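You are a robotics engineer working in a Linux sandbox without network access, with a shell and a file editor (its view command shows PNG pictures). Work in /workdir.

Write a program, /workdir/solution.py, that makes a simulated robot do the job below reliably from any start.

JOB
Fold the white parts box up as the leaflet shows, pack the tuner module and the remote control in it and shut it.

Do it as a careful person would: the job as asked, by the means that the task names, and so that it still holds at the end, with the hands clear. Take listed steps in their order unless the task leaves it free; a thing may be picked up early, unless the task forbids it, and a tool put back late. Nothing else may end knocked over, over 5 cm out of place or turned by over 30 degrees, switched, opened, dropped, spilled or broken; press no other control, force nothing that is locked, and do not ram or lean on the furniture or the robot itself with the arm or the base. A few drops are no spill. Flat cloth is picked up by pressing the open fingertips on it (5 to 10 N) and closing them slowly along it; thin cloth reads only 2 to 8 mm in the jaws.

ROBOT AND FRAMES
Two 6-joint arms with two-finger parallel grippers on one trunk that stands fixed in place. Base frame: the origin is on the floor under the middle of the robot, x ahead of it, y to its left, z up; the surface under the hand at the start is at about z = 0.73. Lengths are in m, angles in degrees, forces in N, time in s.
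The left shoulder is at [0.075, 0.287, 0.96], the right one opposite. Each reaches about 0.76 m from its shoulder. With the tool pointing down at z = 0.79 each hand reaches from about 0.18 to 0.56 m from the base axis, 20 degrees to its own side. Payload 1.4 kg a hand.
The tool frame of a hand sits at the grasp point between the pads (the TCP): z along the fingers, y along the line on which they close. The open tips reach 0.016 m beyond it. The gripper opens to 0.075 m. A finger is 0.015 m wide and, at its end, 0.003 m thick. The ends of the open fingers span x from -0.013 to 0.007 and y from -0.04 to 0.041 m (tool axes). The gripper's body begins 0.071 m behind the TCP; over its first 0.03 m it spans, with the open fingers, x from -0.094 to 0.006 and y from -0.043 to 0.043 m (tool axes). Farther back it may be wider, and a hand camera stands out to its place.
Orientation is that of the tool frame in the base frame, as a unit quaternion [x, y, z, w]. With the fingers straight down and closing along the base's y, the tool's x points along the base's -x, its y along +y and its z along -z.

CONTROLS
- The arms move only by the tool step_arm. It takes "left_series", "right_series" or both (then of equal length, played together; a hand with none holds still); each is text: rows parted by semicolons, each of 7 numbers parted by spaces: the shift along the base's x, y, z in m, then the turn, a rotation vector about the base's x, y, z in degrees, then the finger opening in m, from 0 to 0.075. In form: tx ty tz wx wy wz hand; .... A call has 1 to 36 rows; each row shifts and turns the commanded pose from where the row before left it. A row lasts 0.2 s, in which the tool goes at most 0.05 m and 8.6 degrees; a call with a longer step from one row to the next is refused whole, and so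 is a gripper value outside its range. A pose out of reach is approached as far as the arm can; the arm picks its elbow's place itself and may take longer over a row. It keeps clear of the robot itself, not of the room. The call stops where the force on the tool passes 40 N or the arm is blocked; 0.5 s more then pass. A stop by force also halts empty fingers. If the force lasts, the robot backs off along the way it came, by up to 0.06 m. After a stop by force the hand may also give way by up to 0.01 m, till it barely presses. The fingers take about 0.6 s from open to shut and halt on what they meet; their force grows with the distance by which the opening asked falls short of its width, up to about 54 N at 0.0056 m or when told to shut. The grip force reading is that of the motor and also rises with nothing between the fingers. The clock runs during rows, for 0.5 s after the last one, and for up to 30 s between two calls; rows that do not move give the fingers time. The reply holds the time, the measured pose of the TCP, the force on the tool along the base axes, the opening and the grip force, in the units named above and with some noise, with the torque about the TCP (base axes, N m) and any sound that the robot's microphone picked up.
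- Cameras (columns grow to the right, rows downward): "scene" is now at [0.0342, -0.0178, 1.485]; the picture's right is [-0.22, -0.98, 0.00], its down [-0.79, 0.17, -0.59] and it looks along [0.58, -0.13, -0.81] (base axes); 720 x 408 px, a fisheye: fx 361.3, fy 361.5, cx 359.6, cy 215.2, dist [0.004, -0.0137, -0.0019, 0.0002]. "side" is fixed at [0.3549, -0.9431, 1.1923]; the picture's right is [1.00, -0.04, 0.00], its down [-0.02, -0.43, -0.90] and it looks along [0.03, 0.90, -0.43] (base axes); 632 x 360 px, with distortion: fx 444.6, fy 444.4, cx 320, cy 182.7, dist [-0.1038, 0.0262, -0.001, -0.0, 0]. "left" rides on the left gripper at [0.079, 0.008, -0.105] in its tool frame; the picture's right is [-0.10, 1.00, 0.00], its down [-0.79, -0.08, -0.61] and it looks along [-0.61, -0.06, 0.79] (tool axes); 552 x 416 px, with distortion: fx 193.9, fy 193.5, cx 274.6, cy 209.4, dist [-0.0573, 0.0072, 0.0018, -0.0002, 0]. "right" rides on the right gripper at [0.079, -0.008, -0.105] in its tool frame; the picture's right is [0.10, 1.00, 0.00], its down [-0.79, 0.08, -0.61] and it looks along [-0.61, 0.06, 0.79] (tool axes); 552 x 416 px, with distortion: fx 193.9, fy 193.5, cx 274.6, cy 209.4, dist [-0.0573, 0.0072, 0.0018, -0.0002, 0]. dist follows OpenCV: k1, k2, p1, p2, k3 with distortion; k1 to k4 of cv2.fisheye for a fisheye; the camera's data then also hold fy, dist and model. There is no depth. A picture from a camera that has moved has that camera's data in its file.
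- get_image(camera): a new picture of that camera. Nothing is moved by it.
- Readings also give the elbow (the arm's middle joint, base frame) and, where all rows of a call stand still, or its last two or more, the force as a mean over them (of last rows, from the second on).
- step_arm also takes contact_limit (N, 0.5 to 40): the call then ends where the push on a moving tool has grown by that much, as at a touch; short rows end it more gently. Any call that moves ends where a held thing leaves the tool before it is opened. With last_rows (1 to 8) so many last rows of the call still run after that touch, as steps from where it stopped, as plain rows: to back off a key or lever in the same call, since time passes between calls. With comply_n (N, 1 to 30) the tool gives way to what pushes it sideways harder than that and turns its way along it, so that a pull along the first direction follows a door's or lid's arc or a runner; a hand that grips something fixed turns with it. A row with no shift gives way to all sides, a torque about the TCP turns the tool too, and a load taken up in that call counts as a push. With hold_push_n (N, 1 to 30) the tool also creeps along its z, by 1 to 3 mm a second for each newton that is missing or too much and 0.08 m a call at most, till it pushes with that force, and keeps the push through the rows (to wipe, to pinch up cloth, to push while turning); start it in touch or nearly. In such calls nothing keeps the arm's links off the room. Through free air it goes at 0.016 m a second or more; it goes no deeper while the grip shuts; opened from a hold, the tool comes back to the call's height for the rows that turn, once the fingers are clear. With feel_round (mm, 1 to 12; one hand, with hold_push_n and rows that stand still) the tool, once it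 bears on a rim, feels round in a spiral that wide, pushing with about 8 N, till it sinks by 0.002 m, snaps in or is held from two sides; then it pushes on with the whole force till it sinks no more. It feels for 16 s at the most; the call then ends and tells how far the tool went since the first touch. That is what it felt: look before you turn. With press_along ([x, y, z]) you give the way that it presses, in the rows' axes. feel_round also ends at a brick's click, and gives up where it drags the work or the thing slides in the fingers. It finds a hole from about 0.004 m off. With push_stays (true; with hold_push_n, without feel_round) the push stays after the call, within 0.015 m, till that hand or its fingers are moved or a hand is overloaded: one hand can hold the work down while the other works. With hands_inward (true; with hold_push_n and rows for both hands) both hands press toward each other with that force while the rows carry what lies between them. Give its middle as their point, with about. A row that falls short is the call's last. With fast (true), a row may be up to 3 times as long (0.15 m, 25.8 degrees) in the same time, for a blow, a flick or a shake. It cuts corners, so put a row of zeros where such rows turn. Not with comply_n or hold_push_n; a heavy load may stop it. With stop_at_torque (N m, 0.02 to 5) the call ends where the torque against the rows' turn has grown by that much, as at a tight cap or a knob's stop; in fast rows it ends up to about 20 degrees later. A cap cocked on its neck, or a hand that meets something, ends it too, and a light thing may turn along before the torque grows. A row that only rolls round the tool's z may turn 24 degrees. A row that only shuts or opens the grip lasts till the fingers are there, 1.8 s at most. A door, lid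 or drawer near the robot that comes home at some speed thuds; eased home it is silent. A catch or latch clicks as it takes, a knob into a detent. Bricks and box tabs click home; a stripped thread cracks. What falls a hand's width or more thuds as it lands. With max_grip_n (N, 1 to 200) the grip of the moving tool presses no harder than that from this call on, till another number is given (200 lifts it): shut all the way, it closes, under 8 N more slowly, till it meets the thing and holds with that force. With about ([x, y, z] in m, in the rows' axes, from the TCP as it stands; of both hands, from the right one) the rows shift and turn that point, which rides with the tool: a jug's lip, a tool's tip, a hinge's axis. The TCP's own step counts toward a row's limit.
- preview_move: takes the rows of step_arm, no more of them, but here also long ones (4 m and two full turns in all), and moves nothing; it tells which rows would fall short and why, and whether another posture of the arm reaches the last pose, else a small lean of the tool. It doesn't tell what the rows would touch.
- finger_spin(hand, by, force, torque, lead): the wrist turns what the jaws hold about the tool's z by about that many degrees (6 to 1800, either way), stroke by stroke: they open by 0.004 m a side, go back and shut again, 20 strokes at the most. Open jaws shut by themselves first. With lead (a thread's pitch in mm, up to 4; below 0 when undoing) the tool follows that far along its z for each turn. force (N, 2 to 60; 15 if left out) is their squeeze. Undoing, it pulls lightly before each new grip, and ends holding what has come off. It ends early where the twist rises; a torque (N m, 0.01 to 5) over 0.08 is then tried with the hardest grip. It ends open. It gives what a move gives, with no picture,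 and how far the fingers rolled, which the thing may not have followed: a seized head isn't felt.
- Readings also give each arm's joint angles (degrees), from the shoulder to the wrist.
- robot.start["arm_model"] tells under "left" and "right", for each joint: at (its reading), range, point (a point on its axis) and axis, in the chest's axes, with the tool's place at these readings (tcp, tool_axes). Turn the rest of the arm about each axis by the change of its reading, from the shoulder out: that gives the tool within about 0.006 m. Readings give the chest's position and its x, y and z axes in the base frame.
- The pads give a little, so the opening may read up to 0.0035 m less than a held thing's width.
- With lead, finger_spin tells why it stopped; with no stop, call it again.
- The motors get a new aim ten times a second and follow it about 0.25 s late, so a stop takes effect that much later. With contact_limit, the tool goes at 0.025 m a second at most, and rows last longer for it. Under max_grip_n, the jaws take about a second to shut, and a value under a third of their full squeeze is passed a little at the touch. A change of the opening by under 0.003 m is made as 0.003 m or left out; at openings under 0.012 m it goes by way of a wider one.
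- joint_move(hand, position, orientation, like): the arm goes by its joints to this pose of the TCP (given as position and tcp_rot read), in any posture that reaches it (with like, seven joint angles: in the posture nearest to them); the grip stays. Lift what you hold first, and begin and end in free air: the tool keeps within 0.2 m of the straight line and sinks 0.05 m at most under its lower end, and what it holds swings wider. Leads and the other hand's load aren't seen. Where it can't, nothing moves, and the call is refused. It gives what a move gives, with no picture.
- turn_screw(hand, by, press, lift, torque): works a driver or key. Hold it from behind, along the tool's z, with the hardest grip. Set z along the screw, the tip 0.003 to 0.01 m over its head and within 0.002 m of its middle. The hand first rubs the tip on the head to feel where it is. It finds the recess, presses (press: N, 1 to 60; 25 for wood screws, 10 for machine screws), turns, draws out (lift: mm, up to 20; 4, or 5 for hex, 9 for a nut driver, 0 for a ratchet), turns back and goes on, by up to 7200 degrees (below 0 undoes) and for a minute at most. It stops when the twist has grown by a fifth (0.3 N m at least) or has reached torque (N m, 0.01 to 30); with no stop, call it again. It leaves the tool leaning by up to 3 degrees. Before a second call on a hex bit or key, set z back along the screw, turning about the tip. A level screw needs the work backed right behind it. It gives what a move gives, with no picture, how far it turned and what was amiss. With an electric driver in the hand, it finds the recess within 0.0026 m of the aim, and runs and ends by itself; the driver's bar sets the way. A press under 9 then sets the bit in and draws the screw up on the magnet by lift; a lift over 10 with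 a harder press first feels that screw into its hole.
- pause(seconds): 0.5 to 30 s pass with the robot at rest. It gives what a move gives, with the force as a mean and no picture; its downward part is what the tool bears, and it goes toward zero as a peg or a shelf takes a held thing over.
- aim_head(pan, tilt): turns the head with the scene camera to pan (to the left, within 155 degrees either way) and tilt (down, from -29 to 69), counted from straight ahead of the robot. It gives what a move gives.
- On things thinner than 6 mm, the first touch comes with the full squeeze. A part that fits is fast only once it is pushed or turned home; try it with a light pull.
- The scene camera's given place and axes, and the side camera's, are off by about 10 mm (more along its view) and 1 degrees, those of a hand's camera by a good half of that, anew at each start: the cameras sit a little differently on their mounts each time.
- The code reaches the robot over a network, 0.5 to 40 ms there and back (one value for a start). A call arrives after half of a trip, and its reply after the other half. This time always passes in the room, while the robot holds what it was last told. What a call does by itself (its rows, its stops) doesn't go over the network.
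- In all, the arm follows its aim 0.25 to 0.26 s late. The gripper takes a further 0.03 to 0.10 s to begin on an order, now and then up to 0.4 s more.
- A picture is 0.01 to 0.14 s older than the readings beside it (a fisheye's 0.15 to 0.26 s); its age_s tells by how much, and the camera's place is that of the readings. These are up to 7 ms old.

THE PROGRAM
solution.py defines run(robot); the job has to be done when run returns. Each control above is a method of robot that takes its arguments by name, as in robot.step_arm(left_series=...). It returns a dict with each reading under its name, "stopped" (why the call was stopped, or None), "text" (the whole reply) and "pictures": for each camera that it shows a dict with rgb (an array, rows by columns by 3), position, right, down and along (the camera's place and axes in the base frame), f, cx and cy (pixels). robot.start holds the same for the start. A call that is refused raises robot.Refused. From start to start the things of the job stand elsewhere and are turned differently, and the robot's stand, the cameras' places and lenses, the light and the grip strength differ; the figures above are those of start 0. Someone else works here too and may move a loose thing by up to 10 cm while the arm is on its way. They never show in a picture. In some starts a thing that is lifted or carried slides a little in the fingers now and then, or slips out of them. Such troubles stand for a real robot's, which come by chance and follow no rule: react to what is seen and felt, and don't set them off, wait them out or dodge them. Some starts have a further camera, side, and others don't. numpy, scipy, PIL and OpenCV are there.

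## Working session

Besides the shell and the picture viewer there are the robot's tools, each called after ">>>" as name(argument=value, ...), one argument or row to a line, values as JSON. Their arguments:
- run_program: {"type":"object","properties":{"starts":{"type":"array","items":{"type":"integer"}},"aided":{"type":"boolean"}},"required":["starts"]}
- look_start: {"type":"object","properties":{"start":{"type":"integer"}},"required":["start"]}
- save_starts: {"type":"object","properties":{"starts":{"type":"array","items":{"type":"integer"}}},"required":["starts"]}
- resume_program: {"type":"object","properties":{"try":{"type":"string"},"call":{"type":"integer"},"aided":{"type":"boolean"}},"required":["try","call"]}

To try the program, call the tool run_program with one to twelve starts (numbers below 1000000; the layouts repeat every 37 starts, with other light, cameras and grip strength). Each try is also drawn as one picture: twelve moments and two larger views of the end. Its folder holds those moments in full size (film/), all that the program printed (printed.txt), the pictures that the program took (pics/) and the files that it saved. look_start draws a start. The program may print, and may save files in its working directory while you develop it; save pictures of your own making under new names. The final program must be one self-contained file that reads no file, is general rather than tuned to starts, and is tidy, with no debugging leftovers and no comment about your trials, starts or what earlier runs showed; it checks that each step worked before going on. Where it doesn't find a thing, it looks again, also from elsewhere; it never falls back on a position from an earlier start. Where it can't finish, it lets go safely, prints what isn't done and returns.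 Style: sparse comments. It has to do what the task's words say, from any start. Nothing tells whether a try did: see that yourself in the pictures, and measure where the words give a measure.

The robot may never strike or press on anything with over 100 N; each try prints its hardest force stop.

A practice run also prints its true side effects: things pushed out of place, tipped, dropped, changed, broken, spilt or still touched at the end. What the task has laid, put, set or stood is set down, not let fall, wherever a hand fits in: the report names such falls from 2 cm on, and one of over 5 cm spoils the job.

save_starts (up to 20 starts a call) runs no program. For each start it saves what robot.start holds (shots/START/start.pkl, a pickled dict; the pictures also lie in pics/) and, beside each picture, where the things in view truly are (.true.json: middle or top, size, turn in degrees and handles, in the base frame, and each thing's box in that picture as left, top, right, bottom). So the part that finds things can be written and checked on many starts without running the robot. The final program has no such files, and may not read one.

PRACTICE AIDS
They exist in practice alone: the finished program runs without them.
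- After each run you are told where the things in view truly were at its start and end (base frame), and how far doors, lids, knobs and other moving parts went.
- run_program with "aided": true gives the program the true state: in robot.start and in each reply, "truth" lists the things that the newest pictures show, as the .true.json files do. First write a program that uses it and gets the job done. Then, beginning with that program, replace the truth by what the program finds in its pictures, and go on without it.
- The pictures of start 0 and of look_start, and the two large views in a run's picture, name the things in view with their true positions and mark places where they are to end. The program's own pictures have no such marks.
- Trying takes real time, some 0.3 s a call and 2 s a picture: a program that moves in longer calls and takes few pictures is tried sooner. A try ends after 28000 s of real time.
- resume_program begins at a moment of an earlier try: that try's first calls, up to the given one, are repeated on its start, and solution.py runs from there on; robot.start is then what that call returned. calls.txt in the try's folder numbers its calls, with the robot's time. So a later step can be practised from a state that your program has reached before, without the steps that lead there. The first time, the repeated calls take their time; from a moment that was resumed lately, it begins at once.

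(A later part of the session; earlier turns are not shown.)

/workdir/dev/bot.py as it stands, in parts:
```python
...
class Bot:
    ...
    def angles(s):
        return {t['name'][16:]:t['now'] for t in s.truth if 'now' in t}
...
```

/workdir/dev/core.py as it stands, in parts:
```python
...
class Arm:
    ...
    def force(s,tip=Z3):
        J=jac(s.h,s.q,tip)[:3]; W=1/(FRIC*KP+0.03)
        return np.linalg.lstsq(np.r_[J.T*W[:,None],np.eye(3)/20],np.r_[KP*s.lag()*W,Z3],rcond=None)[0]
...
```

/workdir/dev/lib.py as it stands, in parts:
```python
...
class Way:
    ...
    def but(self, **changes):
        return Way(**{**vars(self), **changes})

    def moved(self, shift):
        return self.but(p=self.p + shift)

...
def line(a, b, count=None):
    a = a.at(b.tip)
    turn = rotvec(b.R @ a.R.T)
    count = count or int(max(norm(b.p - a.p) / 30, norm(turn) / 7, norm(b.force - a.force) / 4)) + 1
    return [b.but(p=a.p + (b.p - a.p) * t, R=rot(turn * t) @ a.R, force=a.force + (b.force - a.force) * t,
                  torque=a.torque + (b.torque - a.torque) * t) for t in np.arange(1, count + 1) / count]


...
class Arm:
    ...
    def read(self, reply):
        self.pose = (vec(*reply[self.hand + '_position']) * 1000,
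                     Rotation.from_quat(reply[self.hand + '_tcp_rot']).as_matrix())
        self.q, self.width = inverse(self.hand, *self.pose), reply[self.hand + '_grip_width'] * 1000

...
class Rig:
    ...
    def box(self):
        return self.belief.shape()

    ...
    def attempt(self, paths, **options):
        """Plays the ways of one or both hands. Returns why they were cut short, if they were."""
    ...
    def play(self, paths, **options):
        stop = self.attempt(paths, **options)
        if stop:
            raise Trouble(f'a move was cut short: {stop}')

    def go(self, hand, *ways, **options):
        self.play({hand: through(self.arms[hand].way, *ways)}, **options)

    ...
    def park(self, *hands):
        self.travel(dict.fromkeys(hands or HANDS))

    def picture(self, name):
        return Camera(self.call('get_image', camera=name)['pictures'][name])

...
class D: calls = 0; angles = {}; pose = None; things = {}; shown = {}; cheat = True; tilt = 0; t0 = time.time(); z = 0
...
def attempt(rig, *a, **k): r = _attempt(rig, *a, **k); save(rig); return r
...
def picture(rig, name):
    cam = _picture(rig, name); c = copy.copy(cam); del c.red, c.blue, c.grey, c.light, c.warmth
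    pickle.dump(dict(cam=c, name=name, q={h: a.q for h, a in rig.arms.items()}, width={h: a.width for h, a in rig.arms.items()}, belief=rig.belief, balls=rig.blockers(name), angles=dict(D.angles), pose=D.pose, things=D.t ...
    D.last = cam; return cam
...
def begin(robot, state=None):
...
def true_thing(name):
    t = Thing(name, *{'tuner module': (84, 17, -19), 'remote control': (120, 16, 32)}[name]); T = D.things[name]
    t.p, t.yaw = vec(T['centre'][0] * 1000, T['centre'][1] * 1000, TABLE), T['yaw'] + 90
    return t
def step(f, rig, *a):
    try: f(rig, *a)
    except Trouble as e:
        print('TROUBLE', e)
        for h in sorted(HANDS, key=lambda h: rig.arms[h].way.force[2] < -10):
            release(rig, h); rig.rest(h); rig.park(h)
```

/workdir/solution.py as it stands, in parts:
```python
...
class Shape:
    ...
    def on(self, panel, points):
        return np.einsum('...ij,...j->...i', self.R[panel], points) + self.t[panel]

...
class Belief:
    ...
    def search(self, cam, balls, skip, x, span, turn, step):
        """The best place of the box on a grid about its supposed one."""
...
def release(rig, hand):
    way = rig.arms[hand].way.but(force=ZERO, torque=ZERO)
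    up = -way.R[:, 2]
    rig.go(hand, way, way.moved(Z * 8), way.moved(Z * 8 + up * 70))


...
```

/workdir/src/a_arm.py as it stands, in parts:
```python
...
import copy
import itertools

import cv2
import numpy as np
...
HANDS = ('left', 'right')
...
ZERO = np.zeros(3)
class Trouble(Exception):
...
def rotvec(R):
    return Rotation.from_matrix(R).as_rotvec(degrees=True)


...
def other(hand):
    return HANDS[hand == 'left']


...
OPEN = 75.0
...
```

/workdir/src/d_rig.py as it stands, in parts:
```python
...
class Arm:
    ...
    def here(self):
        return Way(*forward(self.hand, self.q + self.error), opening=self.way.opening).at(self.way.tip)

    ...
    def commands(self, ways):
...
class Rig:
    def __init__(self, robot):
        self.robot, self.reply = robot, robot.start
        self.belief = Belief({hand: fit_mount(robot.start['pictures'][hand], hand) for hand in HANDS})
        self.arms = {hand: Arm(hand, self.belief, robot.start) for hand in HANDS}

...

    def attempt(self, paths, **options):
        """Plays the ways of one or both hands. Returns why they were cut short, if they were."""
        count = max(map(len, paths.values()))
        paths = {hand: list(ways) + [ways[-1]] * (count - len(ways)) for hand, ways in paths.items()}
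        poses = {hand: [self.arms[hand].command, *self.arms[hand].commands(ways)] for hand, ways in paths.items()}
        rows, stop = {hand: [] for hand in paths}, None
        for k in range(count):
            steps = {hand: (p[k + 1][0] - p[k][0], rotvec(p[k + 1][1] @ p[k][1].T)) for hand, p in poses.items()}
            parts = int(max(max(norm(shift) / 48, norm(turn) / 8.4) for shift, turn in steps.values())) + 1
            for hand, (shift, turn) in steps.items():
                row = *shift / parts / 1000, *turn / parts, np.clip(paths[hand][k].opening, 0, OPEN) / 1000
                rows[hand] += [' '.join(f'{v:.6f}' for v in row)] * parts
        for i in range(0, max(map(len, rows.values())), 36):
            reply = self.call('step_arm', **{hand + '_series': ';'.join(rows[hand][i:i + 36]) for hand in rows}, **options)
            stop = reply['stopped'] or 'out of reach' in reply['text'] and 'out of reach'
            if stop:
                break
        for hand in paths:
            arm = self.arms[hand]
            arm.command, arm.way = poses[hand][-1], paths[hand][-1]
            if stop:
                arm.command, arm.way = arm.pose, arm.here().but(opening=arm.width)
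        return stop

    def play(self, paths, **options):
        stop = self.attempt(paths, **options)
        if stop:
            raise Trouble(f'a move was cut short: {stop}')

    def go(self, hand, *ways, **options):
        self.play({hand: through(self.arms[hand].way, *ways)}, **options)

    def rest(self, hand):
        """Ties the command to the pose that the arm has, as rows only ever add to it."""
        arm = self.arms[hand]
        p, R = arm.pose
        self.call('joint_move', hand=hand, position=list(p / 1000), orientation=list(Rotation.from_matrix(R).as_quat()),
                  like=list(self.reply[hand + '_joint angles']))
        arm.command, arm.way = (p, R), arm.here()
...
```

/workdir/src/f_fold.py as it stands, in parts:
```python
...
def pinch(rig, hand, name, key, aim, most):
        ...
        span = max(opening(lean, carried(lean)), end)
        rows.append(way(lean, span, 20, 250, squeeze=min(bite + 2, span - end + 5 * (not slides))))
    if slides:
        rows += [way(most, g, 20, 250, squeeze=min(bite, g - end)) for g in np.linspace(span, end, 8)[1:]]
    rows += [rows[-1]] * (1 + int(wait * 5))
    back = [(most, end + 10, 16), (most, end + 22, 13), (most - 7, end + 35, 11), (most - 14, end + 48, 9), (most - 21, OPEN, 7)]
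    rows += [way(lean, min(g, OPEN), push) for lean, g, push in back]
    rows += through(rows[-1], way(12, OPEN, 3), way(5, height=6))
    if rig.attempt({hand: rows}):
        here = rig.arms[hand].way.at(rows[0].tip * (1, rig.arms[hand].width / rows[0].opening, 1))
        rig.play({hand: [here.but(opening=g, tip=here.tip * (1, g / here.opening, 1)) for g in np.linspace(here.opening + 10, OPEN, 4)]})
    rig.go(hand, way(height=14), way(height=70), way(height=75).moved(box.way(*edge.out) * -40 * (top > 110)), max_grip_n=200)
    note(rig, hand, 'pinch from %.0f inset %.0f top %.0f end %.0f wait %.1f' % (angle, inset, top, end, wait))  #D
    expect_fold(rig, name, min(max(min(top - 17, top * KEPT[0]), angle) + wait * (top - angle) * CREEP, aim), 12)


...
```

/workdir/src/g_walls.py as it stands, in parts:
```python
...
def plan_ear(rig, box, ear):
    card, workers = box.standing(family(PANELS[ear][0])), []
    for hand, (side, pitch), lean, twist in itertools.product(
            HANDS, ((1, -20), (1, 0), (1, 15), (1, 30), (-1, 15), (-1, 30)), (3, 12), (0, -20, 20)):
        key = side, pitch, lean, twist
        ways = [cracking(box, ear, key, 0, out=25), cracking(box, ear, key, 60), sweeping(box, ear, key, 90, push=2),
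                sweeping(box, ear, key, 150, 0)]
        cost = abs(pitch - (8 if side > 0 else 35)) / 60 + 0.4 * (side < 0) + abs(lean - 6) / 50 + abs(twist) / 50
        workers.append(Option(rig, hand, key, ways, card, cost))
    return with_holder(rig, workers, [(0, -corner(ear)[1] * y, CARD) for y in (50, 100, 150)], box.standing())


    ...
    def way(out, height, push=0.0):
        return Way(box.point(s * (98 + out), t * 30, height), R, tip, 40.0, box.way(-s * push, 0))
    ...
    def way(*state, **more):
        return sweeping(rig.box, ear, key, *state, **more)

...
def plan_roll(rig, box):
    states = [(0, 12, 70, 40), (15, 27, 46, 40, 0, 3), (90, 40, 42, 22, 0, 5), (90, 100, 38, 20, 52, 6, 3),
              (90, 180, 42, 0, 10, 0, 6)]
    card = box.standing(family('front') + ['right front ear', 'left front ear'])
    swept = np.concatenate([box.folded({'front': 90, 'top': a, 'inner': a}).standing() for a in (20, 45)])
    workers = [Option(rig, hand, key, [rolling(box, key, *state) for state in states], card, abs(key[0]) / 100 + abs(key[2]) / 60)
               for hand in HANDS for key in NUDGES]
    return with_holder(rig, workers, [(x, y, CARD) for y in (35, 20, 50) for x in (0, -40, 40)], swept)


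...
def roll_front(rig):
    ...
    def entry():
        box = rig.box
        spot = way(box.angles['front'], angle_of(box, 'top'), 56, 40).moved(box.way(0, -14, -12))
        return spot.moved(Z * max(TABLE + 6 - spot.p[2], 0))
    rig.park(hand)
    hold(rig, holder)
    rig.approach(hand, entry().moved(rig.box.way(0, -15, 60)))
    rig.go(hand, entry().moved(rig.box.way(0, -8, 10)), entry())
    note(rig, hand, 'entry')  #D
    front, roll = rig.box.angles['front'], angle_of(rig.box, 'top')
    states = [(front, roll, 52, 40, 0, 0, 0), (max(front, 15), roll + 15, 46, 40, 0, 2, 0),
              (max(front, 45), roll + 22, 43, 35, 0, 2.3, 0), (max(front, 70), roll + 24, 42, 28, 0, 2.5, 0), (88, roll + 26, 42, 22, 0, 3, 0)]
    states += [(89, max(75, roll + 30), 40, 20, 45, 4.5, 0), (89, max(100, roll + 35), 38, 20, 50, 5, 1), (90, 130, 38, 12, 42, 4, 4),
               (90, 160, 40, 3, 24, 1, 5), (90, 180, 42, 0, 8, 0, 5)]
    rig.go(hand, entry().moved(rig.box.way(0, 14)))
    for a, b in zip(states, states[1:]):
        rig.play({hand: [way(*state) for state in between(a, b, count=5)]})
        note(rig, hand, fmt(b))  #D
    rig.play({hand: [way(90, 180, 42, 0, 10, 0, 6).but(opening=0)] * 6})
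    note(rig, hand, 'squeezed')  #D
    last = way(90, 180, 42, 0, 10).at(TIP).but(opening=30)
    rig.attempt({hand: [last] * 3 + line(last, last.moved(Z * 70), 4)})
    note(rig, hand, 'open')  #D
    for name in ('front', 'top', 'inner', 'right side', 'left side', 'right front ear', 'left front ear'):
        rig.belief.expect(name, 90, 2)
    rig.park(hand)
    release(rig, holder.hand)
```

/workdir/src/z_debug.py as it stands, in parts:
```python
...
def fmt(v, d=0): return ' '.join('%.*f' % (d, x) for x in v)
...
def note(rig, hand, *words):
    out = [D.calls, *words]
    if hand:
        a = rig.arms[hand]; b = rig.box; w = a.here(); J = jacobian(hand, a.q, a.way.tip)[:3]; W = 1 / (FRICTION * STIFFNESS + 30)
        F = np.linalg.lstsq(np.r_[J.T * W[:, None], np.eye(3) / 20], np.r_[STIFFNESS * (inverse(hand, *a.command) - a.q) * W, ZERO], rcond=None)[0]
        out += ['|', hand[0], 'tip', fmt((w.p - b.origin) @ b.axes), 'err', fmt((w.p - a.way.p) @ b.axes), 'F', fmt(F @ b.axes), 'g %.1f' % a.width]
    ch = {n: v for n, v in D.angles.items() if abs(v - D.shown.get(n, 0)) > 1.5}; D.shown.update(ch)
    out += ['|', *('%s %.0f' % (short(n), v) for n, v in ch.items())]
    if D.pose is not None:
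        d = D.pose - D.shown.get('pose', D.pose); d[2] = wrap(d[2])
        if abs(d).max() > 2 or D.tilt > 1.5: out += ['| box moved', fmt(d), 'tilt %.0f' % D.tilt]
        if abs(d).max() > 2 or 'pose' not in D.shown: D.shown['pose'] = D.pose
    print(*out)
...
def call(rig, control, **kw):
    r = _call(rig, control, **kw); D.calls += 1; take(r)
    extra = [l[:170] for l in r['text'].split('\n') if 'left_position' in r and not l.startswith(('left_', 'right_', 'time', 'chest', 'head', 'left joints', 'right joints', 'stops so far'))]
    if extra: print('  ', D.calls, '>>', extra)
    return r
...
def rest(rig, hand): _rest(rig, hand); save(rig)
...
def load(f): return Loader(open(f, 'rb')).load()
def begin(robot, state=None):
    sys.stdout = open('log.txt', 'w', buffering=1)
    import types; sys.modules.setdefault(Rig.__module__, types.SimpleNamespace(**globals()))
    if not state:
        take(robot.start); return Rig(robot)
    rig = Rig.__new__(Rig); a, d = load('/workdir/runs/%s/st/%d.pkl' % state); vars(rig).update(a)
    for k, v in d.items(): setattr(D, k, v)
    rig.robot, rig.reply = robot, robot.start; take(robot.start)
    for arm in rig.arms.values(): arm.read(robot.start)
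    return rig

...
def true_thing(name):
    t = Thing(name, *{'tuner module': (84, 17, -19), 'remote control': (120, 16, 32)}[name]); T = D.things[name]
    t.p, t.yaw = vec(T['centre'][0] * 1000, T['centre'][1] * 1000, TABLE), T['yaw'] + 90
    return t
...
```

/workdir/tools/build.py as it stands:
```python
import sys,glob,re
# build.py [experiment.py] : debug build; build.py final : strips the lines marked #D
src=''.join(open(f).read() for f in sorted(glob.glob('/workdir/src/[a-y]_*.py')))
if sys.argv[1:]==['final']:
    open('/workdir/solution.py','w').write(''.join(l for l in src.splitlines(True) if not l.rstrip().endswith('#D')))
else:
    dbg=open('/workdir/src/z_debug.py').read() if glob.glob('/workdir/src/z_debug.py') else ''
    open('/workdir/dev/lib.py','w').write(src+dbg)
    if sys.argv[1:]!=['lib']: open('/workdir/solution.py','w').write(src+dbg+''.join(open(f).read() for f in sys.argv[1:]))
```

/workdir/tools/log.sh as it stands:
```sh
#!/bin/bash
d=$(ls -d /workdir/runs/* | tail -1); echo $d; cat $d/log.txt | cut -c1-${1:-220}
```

```bash
cd /workdir && python - <<'E'
p='/workdir/src/g_walls.py'; s=open(p).read()
i=s.index("    states = [(front, roll, 52"); j=s.index("    rig.go(hand, entry().moved(rig.box.way(0, 14)))")
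s=s[:i]+'''    states = [(front, roll, 52, 40, 0, 0, 0), (max(front, 15), roll + 15, 46, 40, 0, 2, 0),
              (max(front, 45), roll + 22, 43, 35, 0, 2, 0), (max(front, 70), roll + 24, 42, 28, 35, 2, 0),
              (88, roll + 26, 42, 22, 70, 2.3, 0), (89, max(75, roll + 30), 40, 20, 70, 3, 0),
              (89, max(100, roll + 35), 38, 18, 62, 3.5, 0.5), (90, 130, 38, 12, 40, 3, 2.5), (90, 160, 40, 3, 23, 1, 4),
              (90, 180, 42, 0, 8, 0, 4)]
'''+s[j:]
s=s.replace("rig.play({hand: [way(90, 180, 42, 0, 10, 0, 6).but(opening=0)] * 6})","rig.play({hand: [way(90, 180, 42, 0, 10, 0, 4).but(opening=0)] * 6}, max_grip_n=20)")
s=s.replace("rig.attempt({hand: [last] * 3 + line(last, last.moved(Z * 70), 4)})","rig.attempt({hand: [last] * 3 + line(last, last.moved(Z * 70), 4)}, max_grip_n=200)")
s=s.replace("(90, 40, 42, 22, 0, 5), (90, 100, 38, 20, 52, 6, 3),","(90, 40, 42, 22, 70, 3), (90, 100, 38, 18, 62, 4, 1),").replace("(90, 180, 42, 0, 10, 0, 6)]","(90, 180, 42, 0, 10, 0, 4)]")
s=s.replace('''    for hand, (side, pitch), lean, twist in itertools.product(
            HANDS, ((1, -20), (1, 0), (1, 15), (1, 30), (-1, 15), (-1, 30)), (3, 12), (0, -20, 20)):
''','''    slants = [(1, -12, 12), (-1, 30, 12)] + [(*slant, lean) for slant in ((1, 0), (1, 15), (1, 30), (-1, 41)) for lean in (3, 12)]
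    for hand, (side, pitch, lean), twist in itertools.product(HANDS, slants, (0, -20, 20)):
''')
open(p,'w').write(s)
E
python tools/build.py lib; python /tmp/o.py | sed 's/np.float64//g' | tail -8
cat > exp/e.py <<'E'
def run(robot):
    rig = begin(robot, ('039_start7', 203)); rig.picture('scene')
    step(roll_front, rig)
    rig.park(); rig.picture('scene')
    if D.angles['top'] + D.angles['inner'] < 160: return
    for n in ('right wing', 'left wing', 'flap'): step(fold, rig, n, 55, 90); step(press_over, rig, n)
    rig.park(); rig.picture('scene')
    for n in ('remote control', 'tuner module'): step(pack, rig, true_thing(n))
    rig.park(); rig.picture('scene')
E
python tools/build.py exp/e.py; ls runs/039_start7/st | sort -n | tr '\n' ' ' | grep -o ' 19[0-9].*' | cut -c1-120; sed -n 200,206p runs/039_start7/calls.txt
```

```text
right front ear 1 left (-1, 41, 3, 0) ((0, 50, 3.0), (-50.0), 10, -45) 0.4
left front ear 1 left (1, 15, 3, 0) ((0, 100, 3.0), (-90.0), 10, 45) 0.2
right back ear 1 right (-1, 41, 3, 0) ((0, -50, 3.0), (50.0), 10, 45) 0.4
left back ear 1 right (-1, 41, 3, 0) ((0, -50, 3.0), (90.0), 10, -45) 0.2
1 left (-20, 1, 0) ((0, 35, 3.0), (-90.0), 25, 45) 0.6
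remote control right (0, 0, 0) 1.2
tuner module left (0, 0, 15) 1.2
0.35582579045631196 ('right', (0, 1, 0), ((-25, -10, 20), (90.0), 25, 90))
 190.pkl 191.pkl 193.pkl 194.pkl 196.pkl 197.pkl 199.pkl 200.pkl 201.pkl 203.pkl 205.pkl 206.pkl 208.pkl 209.pkl 210.pkl
200 443.3 s step_arm
201 444.1 s joint_move
202 444.1 s get_image
203 447.0 s step_arm
204 447.0 s get_image
205 454.3 s step_arm
206 455.1 s joint_move
```

```bash
cd /workdir && sed -i "s/'tuner module': (84, 17, -19), 'remote control': (120, 16, 32)/'tuner module': (84, 17, -20), 'remote control': (120, 16, 35)/" src/z_debug.py && cat >> exp/e.py <<'E'
    step(shut_lid, rig, [(x, -12, 20) for x in (0, -25, 25)])
E
python tools/build.py exp/e.py
```

```text
(no output)
```

>>> resume_program(
  try="039_start7",
  call=203,
  aided=true,
)

```text
start 7: the program crashed; ended at 478 s after 19 calls; force stops 0; side effects: none; picture: runs/040_start7/film.png
truly, at the start (base frame, m): white parts box middle [0.389, 0.016, 0.731], turned 176.0 degrees; tuner module middle [0.52, 0.301, 0.738], turned 4.0 degrees; white parts box inside top [0.389, 0.014, 0.733], turned 176.0 degrees; remote control middle [0.381, -0.438, 0.738], turned 114.0 degrees; white parts box right front ear middle [0.271, 0.122, 0.731], turned to -0.0 degrees (shut 90.0, open 0.0); white parts box front wall middle [0.396, 0.116, 0.731], turned to -0.0 degrees (shut 90.0, open 0.0); white parts box right side middle [0.263, 0.025, 0.731], turned to -0.0 degrees (shut 90.0, open 0.0); white parts box wall top middle [0.398, 0.149, 0.731], turned to -0.0 degrees (shut 90.0, open 0.0); white parts box inner wall middle [0.401, 0.181, 0.731], turned to -0.0 degrees (shut 90.0, open 0.0); white parts box right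 lid wing middle [0.261, -0.175, 0.731], turned to 0.0 degrees (shut 90.0, open 0.0); white parts box right back ear middle [0.257, -0.072, 0.731], turned to 0.0 degrees (shut 90.0, open 0.0); white parts box lid middle [0.375, -0.18, 0.731], turned to -0.0 degrees (shut 90.0, open 0.0); white parts box back wall middle [0.381, -0.085, 0.731], turned to -0.0 degrees (shut 90.0, open 0.0); white parts box lid flap middle [0.368, -0.27, 0.731], turned to -0.0 degrees (shut 90.0, open 0.0); white parts box left front ear middle [0.521, 0.104, 0.731], turned to -0.0 degrees (shut 90.0, open 0.0); white parts box left side middle [0.514, 0.007, 0.731], turned to 0.0 degrees (shut 90.0, open 0.0)
truly, at the end (base frame, m): white parts box middle [0.39, 0.015, 0.732], turned 178.0 degrees; tuner module middle [0.52, 0.301, 0.738], turned 4.0 degrees; white parts box inside top [0.39, 0.014, 0.733], turned 178.0 degrees; remote control middle [0.381, -0.438, 0.738], turned 114.0 degrees; white parts box inner wall middle [0.394, 0.105, 0.806], turned to 23.1 degrees (shut 90.0, open 0.0); white parts box back wall middle [0.385, -0.085, 0.732], turned to -0.0 degrees (shut 90.0, open 0.0); white parts box left back ear middle [0.455, -0.058, 0.762], turned to 86.1 degrees (shut 90.0, open 0.0); white parts box right back ear middle [0.319, -0.052, 0.761], turned to 85.9 degrees (shut 90.0, open 0.0); white parts box wall top middle [0.394, 0.123, 0.78], turned to 53.8 degrees (shut 90.0, open 0.0); white parts box left side middle [0.488, 0.011, 0.761], turned to 87.4 degrees (shut 90.0, open 0.0); white parts box right side middle [0.293, 0.019, 0.761], turned to 88.7 degrees (shut 90.0, open 0.0); white parts box left front ear middle [0.461, 0.082, 0.762], turned to 87.2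 degrees (shut 90.0, open 0.0); white parts box front wall middle [0.394, 0.105, 0.754], turned to 50.5 degrees (shut 90.0, open 0.0); white parts box right front ear middle [0.325, 0.088, 0.761], turned to 86.2 degrees (shut 90.0, open 0.0); white parts box lid middle [0.381, -0.181, 0.731], turned to 0.0 degrees (shut 90.0, open 0.0); white parts box left lid wing middle [0.495, -0.189, 0.732], turned to 0.1 degrees (shut 90.0, open 0.0)
truly, parts that move: white parts box right front ear turns from 90 (shut) to 0 (open) degrees: -0 at the start, -31.2 to 142.9 on the way, 86.2 at the end; white parts box front wall turns from 90 (shut) to 0 (open) degrees: -0 at the start, -7.6 to 90.4 on the way, 50.5 at the end; white parts box right side turns from 90 (shut) to 0 (open) degrees: -0 at the start, -0 to 149.4 on the way, 88.7 at the end; white parts box wall top turns from 90 (shut) to 0 (open) degrees: -0 at the start, -0.1 to 97.9 on the way, 53.8 at the end; white parts box inner wall turns from 90 (shut) to 0 (open) degrees: -0 at the start, -0 to 48.3 on the way, 23.1 at the end; white parts box right lid wing turns from 90 (shut) to 0 (open) degrees: 0 at the start, 0 to 0.1 on the way, 0.1 at the end; white parts box right back ear turns from 90 (shut) to 0 (open) degrees: 0 at the start, -31.6 to 145.6 on the way, 85.9 at the end; white parts box lid turns from 90 (shut) to 0 (open) degrees: -0 at the start, -0.6 to -0 on the way, 0 at the end
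Traceback (most recent call last):
  File "solution.py", line 1448, in step
    try: f(rig, *a)
         ~^^^^^^^^^
  File "solution.py", line 1215, in roll_front
    rig.play({hand: [way(*state) for state in between(a, b, count=5)]})
    ~~~~~~~~^^^^^^^^^^^^^^^^^^^^^^^^^^^^^^^^^^^^^^^^^^^^^^^^^^^^^^^^^^^
  File "solution.py", line 719, in play
    raise Trouble(f'a move was cut short: {stop}')
<run_path>.Trouble: a move was cut short: stopped in row 5 (left hand): the held thing left the tool; the commanded pose is now the measured one

During handling of the above exception, another exception occurred:

Traceback (most recent call last):
  File "solution.py", line 1455, in run
    step(roll_front, rig)
    ~~~~^^^^^^^^^^^^^^^^^
  File "solution.py", line 1452, in step
    release(rig, h); rig.rest(h); rig.park(h)
    ~~~~~~~^^^^^^^^
  File "solution.py", line 864, in release
    rig.go(hand, way, way.moved(Z * 8), way.moved(Z * 8 + up * 70))
    ~~~~~~^^^^^^^^^^^^^^^^^^^^^^^^^^^^^^^^^^^^^^^^^^^^^^^^^^^^^^^^^
  File "solution.py", line 722, in go
    self.play({hand: through(self.arms[hand].way, *ways)}, **options)
    ~~~~~~~~~^^^^^^^^^^^^^^^^^^^^^^^^^^^^^^^^^^^^^^^^^^^^^^^^^^^^^^^^
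  File "solution.py", line 719, in play
    raise Trouble(f'a move was cut short: {stop}')
<run_path>.Trouble: a move was cut short: stopped in row 5 (left hand): the held thing left the tool; the commanded pose is now the measured one
```

```bash
cd /workdir; tools/log.sh | sed 's/np.float64//g'
```

```text
/workdir/runs/040_start7
204 ROLL left (-20, 1, 0) ((0, 35, 3.0), (-90.0), 25, 45) 1 |
212 entry | l tip -19 -205 8 err 1 1 2 F -0 1 -1 g 0.0 |
214 15 27 46 40 0 2 0 | l tip -18 -173 49 err 2 -4 0 F 0 4 -1 g 0.0 | front 10 top 20 inner 14
215 45 34 43 35 0 2 0 | l tip -20 -125 94 err -0 0 3 F 0 2 -1 g 0.0 | front 40 top 25 inner 16
216 70 36 42 28 35 2 0 | l tip -18 -79 107 err 2 3 3 F 0 2 -2 g 35.1 | RFear 87 front 71 Rside 87 top 21 inner 13
217 88 38 42 22 70 2 0 | l tip -19 -45 104 err 1 4 3 F 0 2 -3 g 69.9 | RFear 90 front 90 LFear 90
218 89 75 40 20 70 3 0 | l tip -19 -26 83 err 1 4 5 F -1 2 -6 g 70.1 | top 45 inner 20
219 89 100 38 18 62 4 0 | l tip -19 -25 61 err 1 5 1 F -0 -0 -5 g 63.4 | front 88 top 75
220 90 130 38 12 40 3 2 | l tip -19 -31 45 err 1 4 6 F -0 1 -6 g 39.6 | front 90 Rside 90 top 97 Lside 90
   221 >> ['stopped in row 5 (left hand): the held thing left the tool; the commanded pose is now the measured one']
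TROUBLE a move was cut short: stopped in row 5 (left hand): the held thing left the tool; the commanded pose is now the measured one
   222 >> ['stopped in row 5 (left hand): the held thing left the tool; the commanded pose is now the measured one']
```

```bash
cd /workdir && python - <<'E'
p='/workdir/src/d_rig.py'; s=open(p).read()
i=s.index("    def attempt(self, paths"); j=s.index("    def go(self, hand")
s=s[:i]+'''    def attempt(self, paths, **options):
        """Plays the ways of one or both hands. Returns why they were cut short, if they were, and what is left."""
        count = max(map(len, paths.values()))
        paths = {hand: list(ways) + [ways[-1]] * (count - len(ways)) for hand, ways in paths.items()}
        poses = {hand: [self.arms[hand].command, *self.arms[hand].commands(ways)] for hand, ways in paths.items()}
        rows, aims, stop, reached = {hand: [] for hand in paths}, [], None, count - 1
        for k in range(count):
            steps = {hand: (p[k + 1][0] - p[k][0], rotvec(p[k + 1][1] @ p[k][1].T)) for hand, p in poses.items()}
            parts = int(max(max(norm(shift) / 48, norm(turn) / 8.4) for shift, turn in steps.values())) + 1
            aims += [k] * parts
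            for hand, (shift, turn) in steps.items():
                row = *shift / parts / 1000, *turn / parts, np.clip(paths[hand][k].opening, 0, OPEN) / 1000
                rows[hand] += [' '.join(f'{v:.6f}' for v in row)] * parts
        for i in range(0, len(aims), 36):
            reply = self.call('step_arm', **{hand + '_series': ';'.join(rows[hand][i:i + 36]) for hand in rows}, **options)
            stop = reply['stopped'] or 'out of reach' in reply['text'] and 'out of reach'
            if stop:
                row = re.search(r'row (\\d+)', stop)
                reached = aims[min(i + (int(row[1]) - 1 if row else 0), len(aims) - 1)]
                break
        for hand in paths:
            arm = self.arms[hand]
            arm.command, arm.way = poses[hand][-1], paths[hand][-1]
            if stop:
                arm.command, arm.way = arm.pose, arm.here().but(opening=arm.width)
        return stop, {hand: ways[reached:] for hand, ways in paths.items()}

    def play(self, paths, **options):
        """Card that springs off the pads is reported as a lost load. With nothing carried, the move goes on."""
        for _ in range(5):
            stop, paths = self.attempt(paths, **options)
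            if not stop:
                return
            if 'left the tool' not in stop or self.carrying:
                break
        raise Trouble(f'a move was cut short: {stop}')

'''+s[j:]
s=s.replace("self.robot, self.reply = robot, robot.start\n","self.robot, self.reply, self.carrying = robot, robot.start, None\n")
open(p,'w').write(s)
p='/workdir/src/a_arm.py'; s=open(p).read(); s=s.replace("import itertools\n","import itertools\nimport re\n"); open(p,'w').write(s)
p='/workdir/src/f_fold.py'; s=open(p).read(); s=s.replace("if rig.attempt({hand: rows}):","if rig.attempt({hand: rows})[0]:"); open(p,'w').write(s)
p='/workdir/src/g_walls.py'; s=open(p).read(); s=s.replace("rig.attempt(","rig.play("); open(p,'w').write(s)
p='/workdir/src/h_pack.py'; s=open(p).read(); s=s.replace("rig.attempt(","rig.play("); open(p,'w').write(s)
p='/workdir/src/i_lid.py'; s=open(p).read(); s=s.replace("rig.attempt(","rig.play("); open(p,'w').write(s)
p='/workdir/src/z_debug.py'; s=open(p).read()
s=s.replace("rig = Rig.__new__(Rig); a, d =","rig = Rig.__new__(Rig); rig.carrying = None; a, d =")
s=s.replace("    if extra: print('  ', D.calls, '>>', extra)","    if extra: print('  ', D.calls, '>>', extra, [fmt(r[h + '_force']) for h in HANDS] if r['stopped'] else '')")
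s=s.replace("            release(rig, h); rig.rest(h); rig.park(h)","            try: release(rig, h); rig.rest(h); rig.park(h)\n            except Trouble as e: print('TROUBLE again', e)")
open(p,'w').write(s)
E
grep -n "attempt(" src/*.py | cut -c1-110; cat exp/e.py; python tools/build.py exp/e.py && python -c "import ast;ast.parse(open('solution.py').read())"
```

```text
src/d_rig.py:126:    def attempt(self, paths, **options):
src/d_rig.py:156:            stop, paths = self.attempt(paths, **options)
src/f_fold.py:104:    if rig.attempt({hand: rows})[0]:
src/z_debug.py:39:def attempt(rig, *a, **k): r = _attempt(rig, *a, **k); save(rig); return r
def run(robot):
    rig = begin(robot, ('039_start7', 203)); rig.picture('scene')
    step(roll_front, rig)
    rig.park(); rig.picture('scene')
    if D.angles['top'] + D.angles['inner'] < 160: return
    for n in ('right wing', 'left wing', 'flap'): step(fold, rig, n, 55, 90); step(press_over, rig, n)
    rig.park(); rig.picture('scene')
    for n in ('remote control', 'tuner module'): step(pack, rig, true_thing(n))
    rig.park(); rig.picture('scene')
    step(shut_lid, rig, [(x, -12, 20) for x in (0, -25, 25)])
```

>>> resume_program(
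  try="039_start7",
  call=203,
  aided=true,
)

```text
start 7: the program ran to its end; ended at 494 s after 26 calls; force stops 0; side effects: none; picture: runs/041_start7/film.png
truly, at the start (base frame, m): white parts box middle [0.389, 0.016, 0.731], turned 176.0 degrees; tuner module middle [0.52, 0.301, 0.738], turned 4.0 degrees; white parts box inside top [0.389, 0.014, 0.733], turned 176.0 degrees; remote control middle [0.381, -0.438, 0.738], turned 114.0 degrees; white parts box right front ear middle [0.271, 0.122, 0.731], turned to -0.0 degrees (shut 90.0, open 0.0); white parts box front wall middle [0.396, 0.116, 0.731], turned to -0.0 degrees (shut 90.0, open 0.0); white parts box right side middle [0.263, 0.025, 0.731], turned to -0.0 degrees (shut 90.0, open 0.0); white parts box wall top middle [0.398, 0.149, 0.731], turned to -0.0 degrees (shut 90.0, open 0.0); white parts box inner wall middle [0.401, 0.181, 0.731], turned to -0.0 degrees (shut 90.0, open 0.0); white parts box right lid wing middle [0.261, -0.175, 0.731], turned to 0.0 degrees (shut 90.0, open 0.0); white parts box right back ear middle [0.257, -0.072, 0.731], turned to 0.0 degrees (shut 90.0, open 0.0); white parts box lid middle [0.375, -0.18, 0.731], turned to -0.0 degrees (shut 90.0, open 0.0); white parts box back wall middle [0.381, -0.085, 0.731], turned to -0.0 degrees (shut 90.0, open 0.0); white parts box lid flap middle [0.368, -0.27, 0.731], turned to -0.0 degrees (shut 90.0, open 0.0); white parts box left front ear middle [0.521, 0.104, 0.731], turned to -0.0 degrees (shut 90.0, open 0.0); white parts box left side middle [0.514, 0.007, 0.731], turned to 0.0 degrees (shut 90.0, open 0.0)
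truly, at the end (base frame, m): white parts box middle [0.389, 0.015, 0.732], turned 178.0 degrees; tuner module middle [0.52, 0.301, 0.738], turned 4.0 degrees; white parts box inside top [0.389, 0.013, 0.733], turned 178.0 degrees; remote control middle [0.381, -0.438, 0.738], turned 114.0 degrees; white parts box lid flap middle [0.378, -0.272, 0.732], turned to 0.0 degrees (shut 90.0, open 0.0); white parts box lid middle [0.381, -0.181, 0.731], turned to 0.0 degrees (shut 90.0, open 0.0); white parts box wall top middle [0.393, 0.123, 0.779], turned to 55.7 degrees (shut 90.0, open 0.0); white parts box inner wall middle [0.392, 0.1, 0.801], turned to 33.8 degrees (shut 90.0, open 0.0); white parts box right lid wing middle [0.267, -0.18, 0.732], turned to 0.1 degrees (shut 90.0, open 0.0); white parts box right front ear middle [0.324, 0.088, 0.761], turned to 86.1 degrees (shut 90.0, open 0.0); white parts box left lid wing middle [0.495, -0.189, 0.732], turned to 0.1 degrees (shut 90.0, open 0.0); white parts box front wall middle [0.392, 0.105, 0.754], turned to 50.2 degrees (shut 90.0, open 0.0); white parts box back wall middle [0.385, -0.086, 0.732], turned to -0.0 degrees (shut 90.0, open 0.0); white parts box right back ear middle [0.318, -0.053, 0.761], turned to 85.9 degrees (shut 90.0, open 0.0); white parts box left back ear middle [0.455, -0.058, 0.762], turned to 86.1 degrees (shut 90.0, open 0.0); white parts box left front ear middle [0.46, 0.082, 0.762], turned to 87.1 degrees (shut 90.0, open 0.0)
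truly, parts that move: white parts box right front ear turns from 90 (shut) to 0 (open) degrees: -0 at the start, -0 to 91.1 on the way, 86.1 at the end; white parts box front wall turns from 90 (shut) to 0 (open) degrees: -0 at the start, -0 to 90.4 on the way, 50.2 at the end; white parts box right side turns from 90 (shut) to 0 (open) degrees: -0 at the start, -0 to 90.1 on the way, 88.6 at the end; white parts box wall top turns from 90 (shut) to 0 (open) degrees: -0 at the start, -0 to 97.2 on the way, 55.7 at the end; white parts box inner wall turns from 90 (shut) to 0 (open) degrees: -0 at the start, -0 to 64.4 on the way, 33.8 at the end; white parts box right lid wing turns from 90 (shut) to 0 (open) degrees: 0 at the start, 0 to 0.1 on the way, 0.1 at the end; white parts box right back ear turns from 90 (shut) to 0 (open) degrees: 0 at the start, 0 to 86.1 on the way, 85.9 at the end; white parts box lid turns from 90 (shut) to 0 (open) degrees: -0 at the start, -0.1 to -0 on the way, 0 at the end
```

```bash
cd /workdir; tools/log.sh 260 | sed 's/np.float64//g'
```

```text
/workdir/runs/041_start7
204 ROLL left (-20, 1, 0) ((0, 35, 3.0), (-90.0), 25, 45) 1 |
212 entry | l tip -19 -206 7 err 1 -0 1 F -0 2 -1 g 0.0 |
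214 15 27 46 40 0 2 0 | l tip -17 -172 50 err 3 -3 1 F -0 4 -0 g 0.0 | front 10 top 20 inner 14
215 45 34 43 35 0 2 0 | l tip -19 -126 93 err 1 -0 2 F -0 3 -1 g 0.0 | front 40 top 25 inner 17
216 70 36 42 28 35 2 0 | l tip -18 -78 108 err 2 3 4 F 0 1 -1 g 35.1 | RFear 87 front 71 Rside 87 top 21 inner 14
217 88 38 42 22 70 2 0 | l tip -19 -44 104 err 1 4 3 F 0 2 -3 g 69.9 | RFear 90 front 90 LFear 90
218 89 75 40 20 70 3 0 | l tip -19 -26 83 err 1 5 6 F -1 2 -6 g 69.9 | top 46 inner 20
219 89 100 38 18 62 4 0 | l tip -20 -25 62 err 0 5 3 F -0 0 -6 g 63.4 | front 88 top 73
220 90 130 38 12 40 3 2 | l tip -19 -32 48 err 1 3 8 F -0 1 -7 g 40.0 | Rside 90 top 92 inner 23 Lside 90
   221 >> ['stopped in row 5 (left hand): the held thing left the tool; the commanded pose is now the measured one'] ['1 0 -0', '-0 1 2']
222 90 160 40 3 23 1 4 | l tip -18 -45 40 err 2 5 16 F -0 4 -9 g 21.8 | top 97 inner 49
223 90 180 42 0 8 0 4 | l tip -19 -54 38 err 1 10 20 F -1 3 -9 g 15.5 | inner 64
224 squeezed | l tip -19 -53 38 err 1 10 20 F -1 3 -11 g 15.7 |
225 open | l tip -19 -67 85 err 1 3 -2 F -1 -1 4 g 29.6 | RFear 86 front 51 top 56 inner 34 LFear 87 Lside 87
```

```bash
cd /workdir && python - <<'E'
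p='/workdir/src/d_rig.py'; s=open(p).read()
s=s.replace('''            if stop:
                arm.command, arm.way = arm.pose, arm.here().but(opening=arm.width)
        return stop,''','''            if stop:
                arm.way = arm.here().but(opening=arm.width)
        if stop and stop != 'out of reach':
            for arm in self.arms.values():
                arm.command = arm.pose
        return stop,''')
s=s.replace('''            if 'left the tool' not in stop or self.carrying:
                break
''','''            if 'left the tool' not in stop or self.carrying:
                break
            for hand, arm in self.arms.items():
                if arm.way.force.any():
                    self.attempt({hand: line(arm.way.but(force=ZERO), arm.way)})
''')
s=s.replace('''        if stop and stop != 'out of reach':
            for arm in self.arms.values():
                arm.command = arm.pose
''','''        if stop == 'out of reach':
            for hand in paths:
                self.rest(hand)
        elif stop:
            for arm in self.arms.values():
                arm.command = arm.pose
''')
open(p,'w').write(s)
p='/workdir/src/z_debug.py'; s=open(p).read()
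s=s.replace("'g %.1f' % a.width]\n","'g %.1f' % a.width]\n        if rig.arms[other(hand)].way.force.any() and rig.reply[other(hand) + '_force'][2] < 9: out += ['HOLD', rig.reply[other(hand) + '_force'][2]]\n")
open(p,'w').write(s)
p='/workdir/src/g_walls.py'; s=open(p).read()
s=s.replace('''(88, roll + 26, 42, 22, 70, 2.3, 0), (89, max(75, roll + 30), 40, 20, 70, 3, 0),
              (89, max(100, roll + 35), 38, 18, 62, 3.5, 0.5), (90, 130, 38, 12, 40, 3, 2.5), (90, 160, 40, 3, 23, 1, 4),
              (90, 180, 42, 0, 8, 0, 4)]''','''(88, roll + 26, 42, 22, 70, 2.3, 0), (88, max(75, roll + 30), 39, 20, 70, 5, -1),
              (89, max(100, roll + 35), 39, 18, 62, 6, 0), (90, 122, 41, 12, 46, 6.5, 3), (90, 141, 44, 7, 38, 6, 4),
              (90, 153, 45, 3, 30, 4, 4), (90, 166, 43, 0, 19, 1, 2), (90, 180, 42, 0, 8, 0, 2)]''')
s=s.replace("way(90, 180, 42, 0, 10, 0, 4).but(opening=0)] * 6}, max_grip_n=20)","way(90, 180, 42, 0, 10, 0, 2).but(opening=0)] * 6}, max_grip_n=25)")
open(p,'w').write(s)
E
python tools/build.py exp/e.py
```

```text
(no output)
```

>>> resume_program(
  try="039_start7",
  call=203,
  aided=true,
)

```text
start 7: the program ran to its end; ended at 496 s after 27 calls; force stops 0; side effects: none; picture: runs/042_start7/film.png
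truly, at the start (base frame, m): white parts box middle [0.389, 0.016, 0.731], turned 176.0 degrees; tuner module middle [0.52, 0.301, 0.738], turned 4.0 degrees; white parts box inside top [0.389, 0.014, 0.733], turned 176.0 degrees; remote control middle [0.381, -0.438, 0.738], turned 114.0 degrees; white parts box right front ear middle [0.271, 0.122, 0.731], turned to -0.0 degrees (shut 90.0, open 0.0); white parts box front wall middle [0.396, 0.116, 0.731], turned to -0.0 degrees (shut 90.0, open 0.0); white parts box right side middle [0.263, 0.025, 0.731], turned to -0.0 degrees (shut 90.0, open 0.0); white parts box wall top middle [0.398, 0.149, 0.731], turned to -0.0 degrees (shut 90.0, open 0.0); white parts box inner wall middle [0.401, 0.181, 0.731], turned to -0.0 degrees (shut 90.0, open 0.0); white parts box right lid wing middle [0.261, -0.175, 0.731], turned to 0.0 degrees (shut 90.0, open 0.0); white parts box right back ear middle [0.257, -0.072, 0.731], turned to 0.0 degrees (shut 90.0, open 0.0); white parts box lid middle [0.375, -0.18, 0.731], turned to -0.0 degrees (shut 90.0, open 0.0); white parts box back wall middle [0.381, -0.085, 0.731], turned to -0.0 degrees (shut 90.0, open 0.0); white parts box lid flap middle [0.368, -0.27, 0.731], turned to -0.0 degrees (shut 90.0, open 0.0); white parts box left front ear middle [0.521, 0.104, 0.731], turned to -0.0 degrees (shut 90.0, open 0.0); white parts box left side middle [0.514, 0.007, 0.731], turned to 0.0 degrees (shut 90.0, open 0.0)
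truly, at the end (base frame, m): white parts box middle [0.389, 0.014, 0.731], turned 177.0 degrees; tuner module middle [0.52, 0.301, 0.738], turned 4.0 degrees; white parts box inside top [0.389, 0.012, 0.733], turned 177.0 degrees; remote control middle [0.381, -0.438, 0.738], turned 114.0 degrees; white parts box lid flap middle [0.374, -0.273, 0.732], turned to 0.0 degrees (shut 90.0, open 0.0); white parts box right lid wing middle [0.265, -0.18, 0.732], turned to 0.1 degrees (shut 90.0, open 0.0); white parts box lid middle [0.379, -0.182, 0.732], turned to -0.2 degrees (shut 90.0, open 0.0); white parts box wall top middle [0.394, 0.121, 0.78], turned to 54.2 degrees (shut 90.0, open 0.0); white parts box inner wall middle [0.393, 0.095, 0.797], turned to 46.3 degrees (shut 90.0, open 0.0); white parts box right front ear middle [0.325, 0.087, 0.761], turned to 86.1 degrees (shut 90.0, open 0.0); white parts box front wall middle [0.393, 0.104, 0.754], turned to 50.4 degrees (shut 90.0, open 0.0); green magnet ring middle [0.288, -0.586, 0.745], turned -78.0 degrees; white parts box left lid wing middle [0.492, -0.191, 0.732], turned to 0.1 degrees (shut 90.0, open 0.0); spacer ring middle [0.388, -0.585, 0.745], turned -90.0 degrees; white parts box back wall middle [0.384, -0.087, 0.732], turned to 0.1 degrees (shut 90.0, open 0.0); white parts box right back ear middle [0.317, -0.053, 0.761], turned to 86.0 degrees (shut 90.0, open 0.0)
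truly, parts that move: white parts box right front ear turns from 90 (shut) to 0 (open) degrees: -0 at the start, -0 to 90 on the way, 86.1 at the end; white parts box front wall turns from 90 (shut) to 0 (open) degrees: -0 at the start, -0 to 90.4 on the way, 50.4 at the end; white parts box right side turns from 90 (shut) to 0 (open) degrees: -0 at the start, -0 to 90 on the way, 88.6 at the end; white parts box wall top turns from 90 (shut) to 0 (open) degrees: -0 at the start, -0 to 97.1 on the way, 54.2 at the end; white parts box inner wall turns from 90 (shut) to 0 (open) degrees: -0 at the start, -0 to 87.2 on the way, 46.3 at the end; white parts box right lid wing turns from 90 (shut) to 0 (open) degrees: 0 at the start, 0 to 0.1 on the way, 0.1 at the end; white parts box right back ear turns from 90 (shut) to 0 (open) degrees: 0 at the start, 0 to 86.1 on the way, 86 at the end; white parts box lid turns from 90 (shut) to 0 (open) degrees: -0 at the start, -0.2 to -0 on the way, -0.2 at the end
```

```bash
cd /workdir; tools/log.sh 260 | sed 's/np.float64//g' | tail -n +7
```

```text
217 88 38 42 22 70 2 0 | l tip -19 -45 104 err 1 4 3 F 0 2 -3 g 69.8 | RFear 90 front 90 LFear 90
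218 88 75 39 20 70 5 -1 | l tip -19 -28 80 err 1 5 3 F -0 1 -7 g 70.1 | top 49 inner 20
219 89 100 39 18 62 6 0 | l tip -19 -31 56 err 1 -3 -4 F -0 0 -7 g 63.4 | front 83 Rside 89 top 85
220 90 122 41 12 46 6 3 | l tip -18 -32 46 err 2 -2 4 F -0 1 -9 g 45.6 | top 83 inner 36 Lside 90
221 90 141 44 7 38 6 4 | l tip -19 -34 30 err 1 2 2 F 0 -1 -5 g 37.7 | front 88 top 97 inner 41
222 90 153 45 3 30 4 4 | l tip -18 -40 26 err 2 4 4 F -0 0 -5 g 29.3 | inner 52
223 90 166 43 0 19 1 2 | l tip -18 -48 25 err 2 5 6 F -0 1 -4 g 20.7 | inner 65
224 90 180 42 0 8 0 2 | l tip -19 -56 25 err 1 8 8 F -1 0 -4 g 16.4 | top 81 inner 86
225 squeezed | l tip -19 -54 25 err 1 9 7 F -0 1 -7 g 16.4 |
226 open | l tip -18 -68 86 err 2 2 -2 F -1 -1 3 g 30.4 | RFear 86 front 50 top 54 inner 46 LFear 87 Lside 87
```

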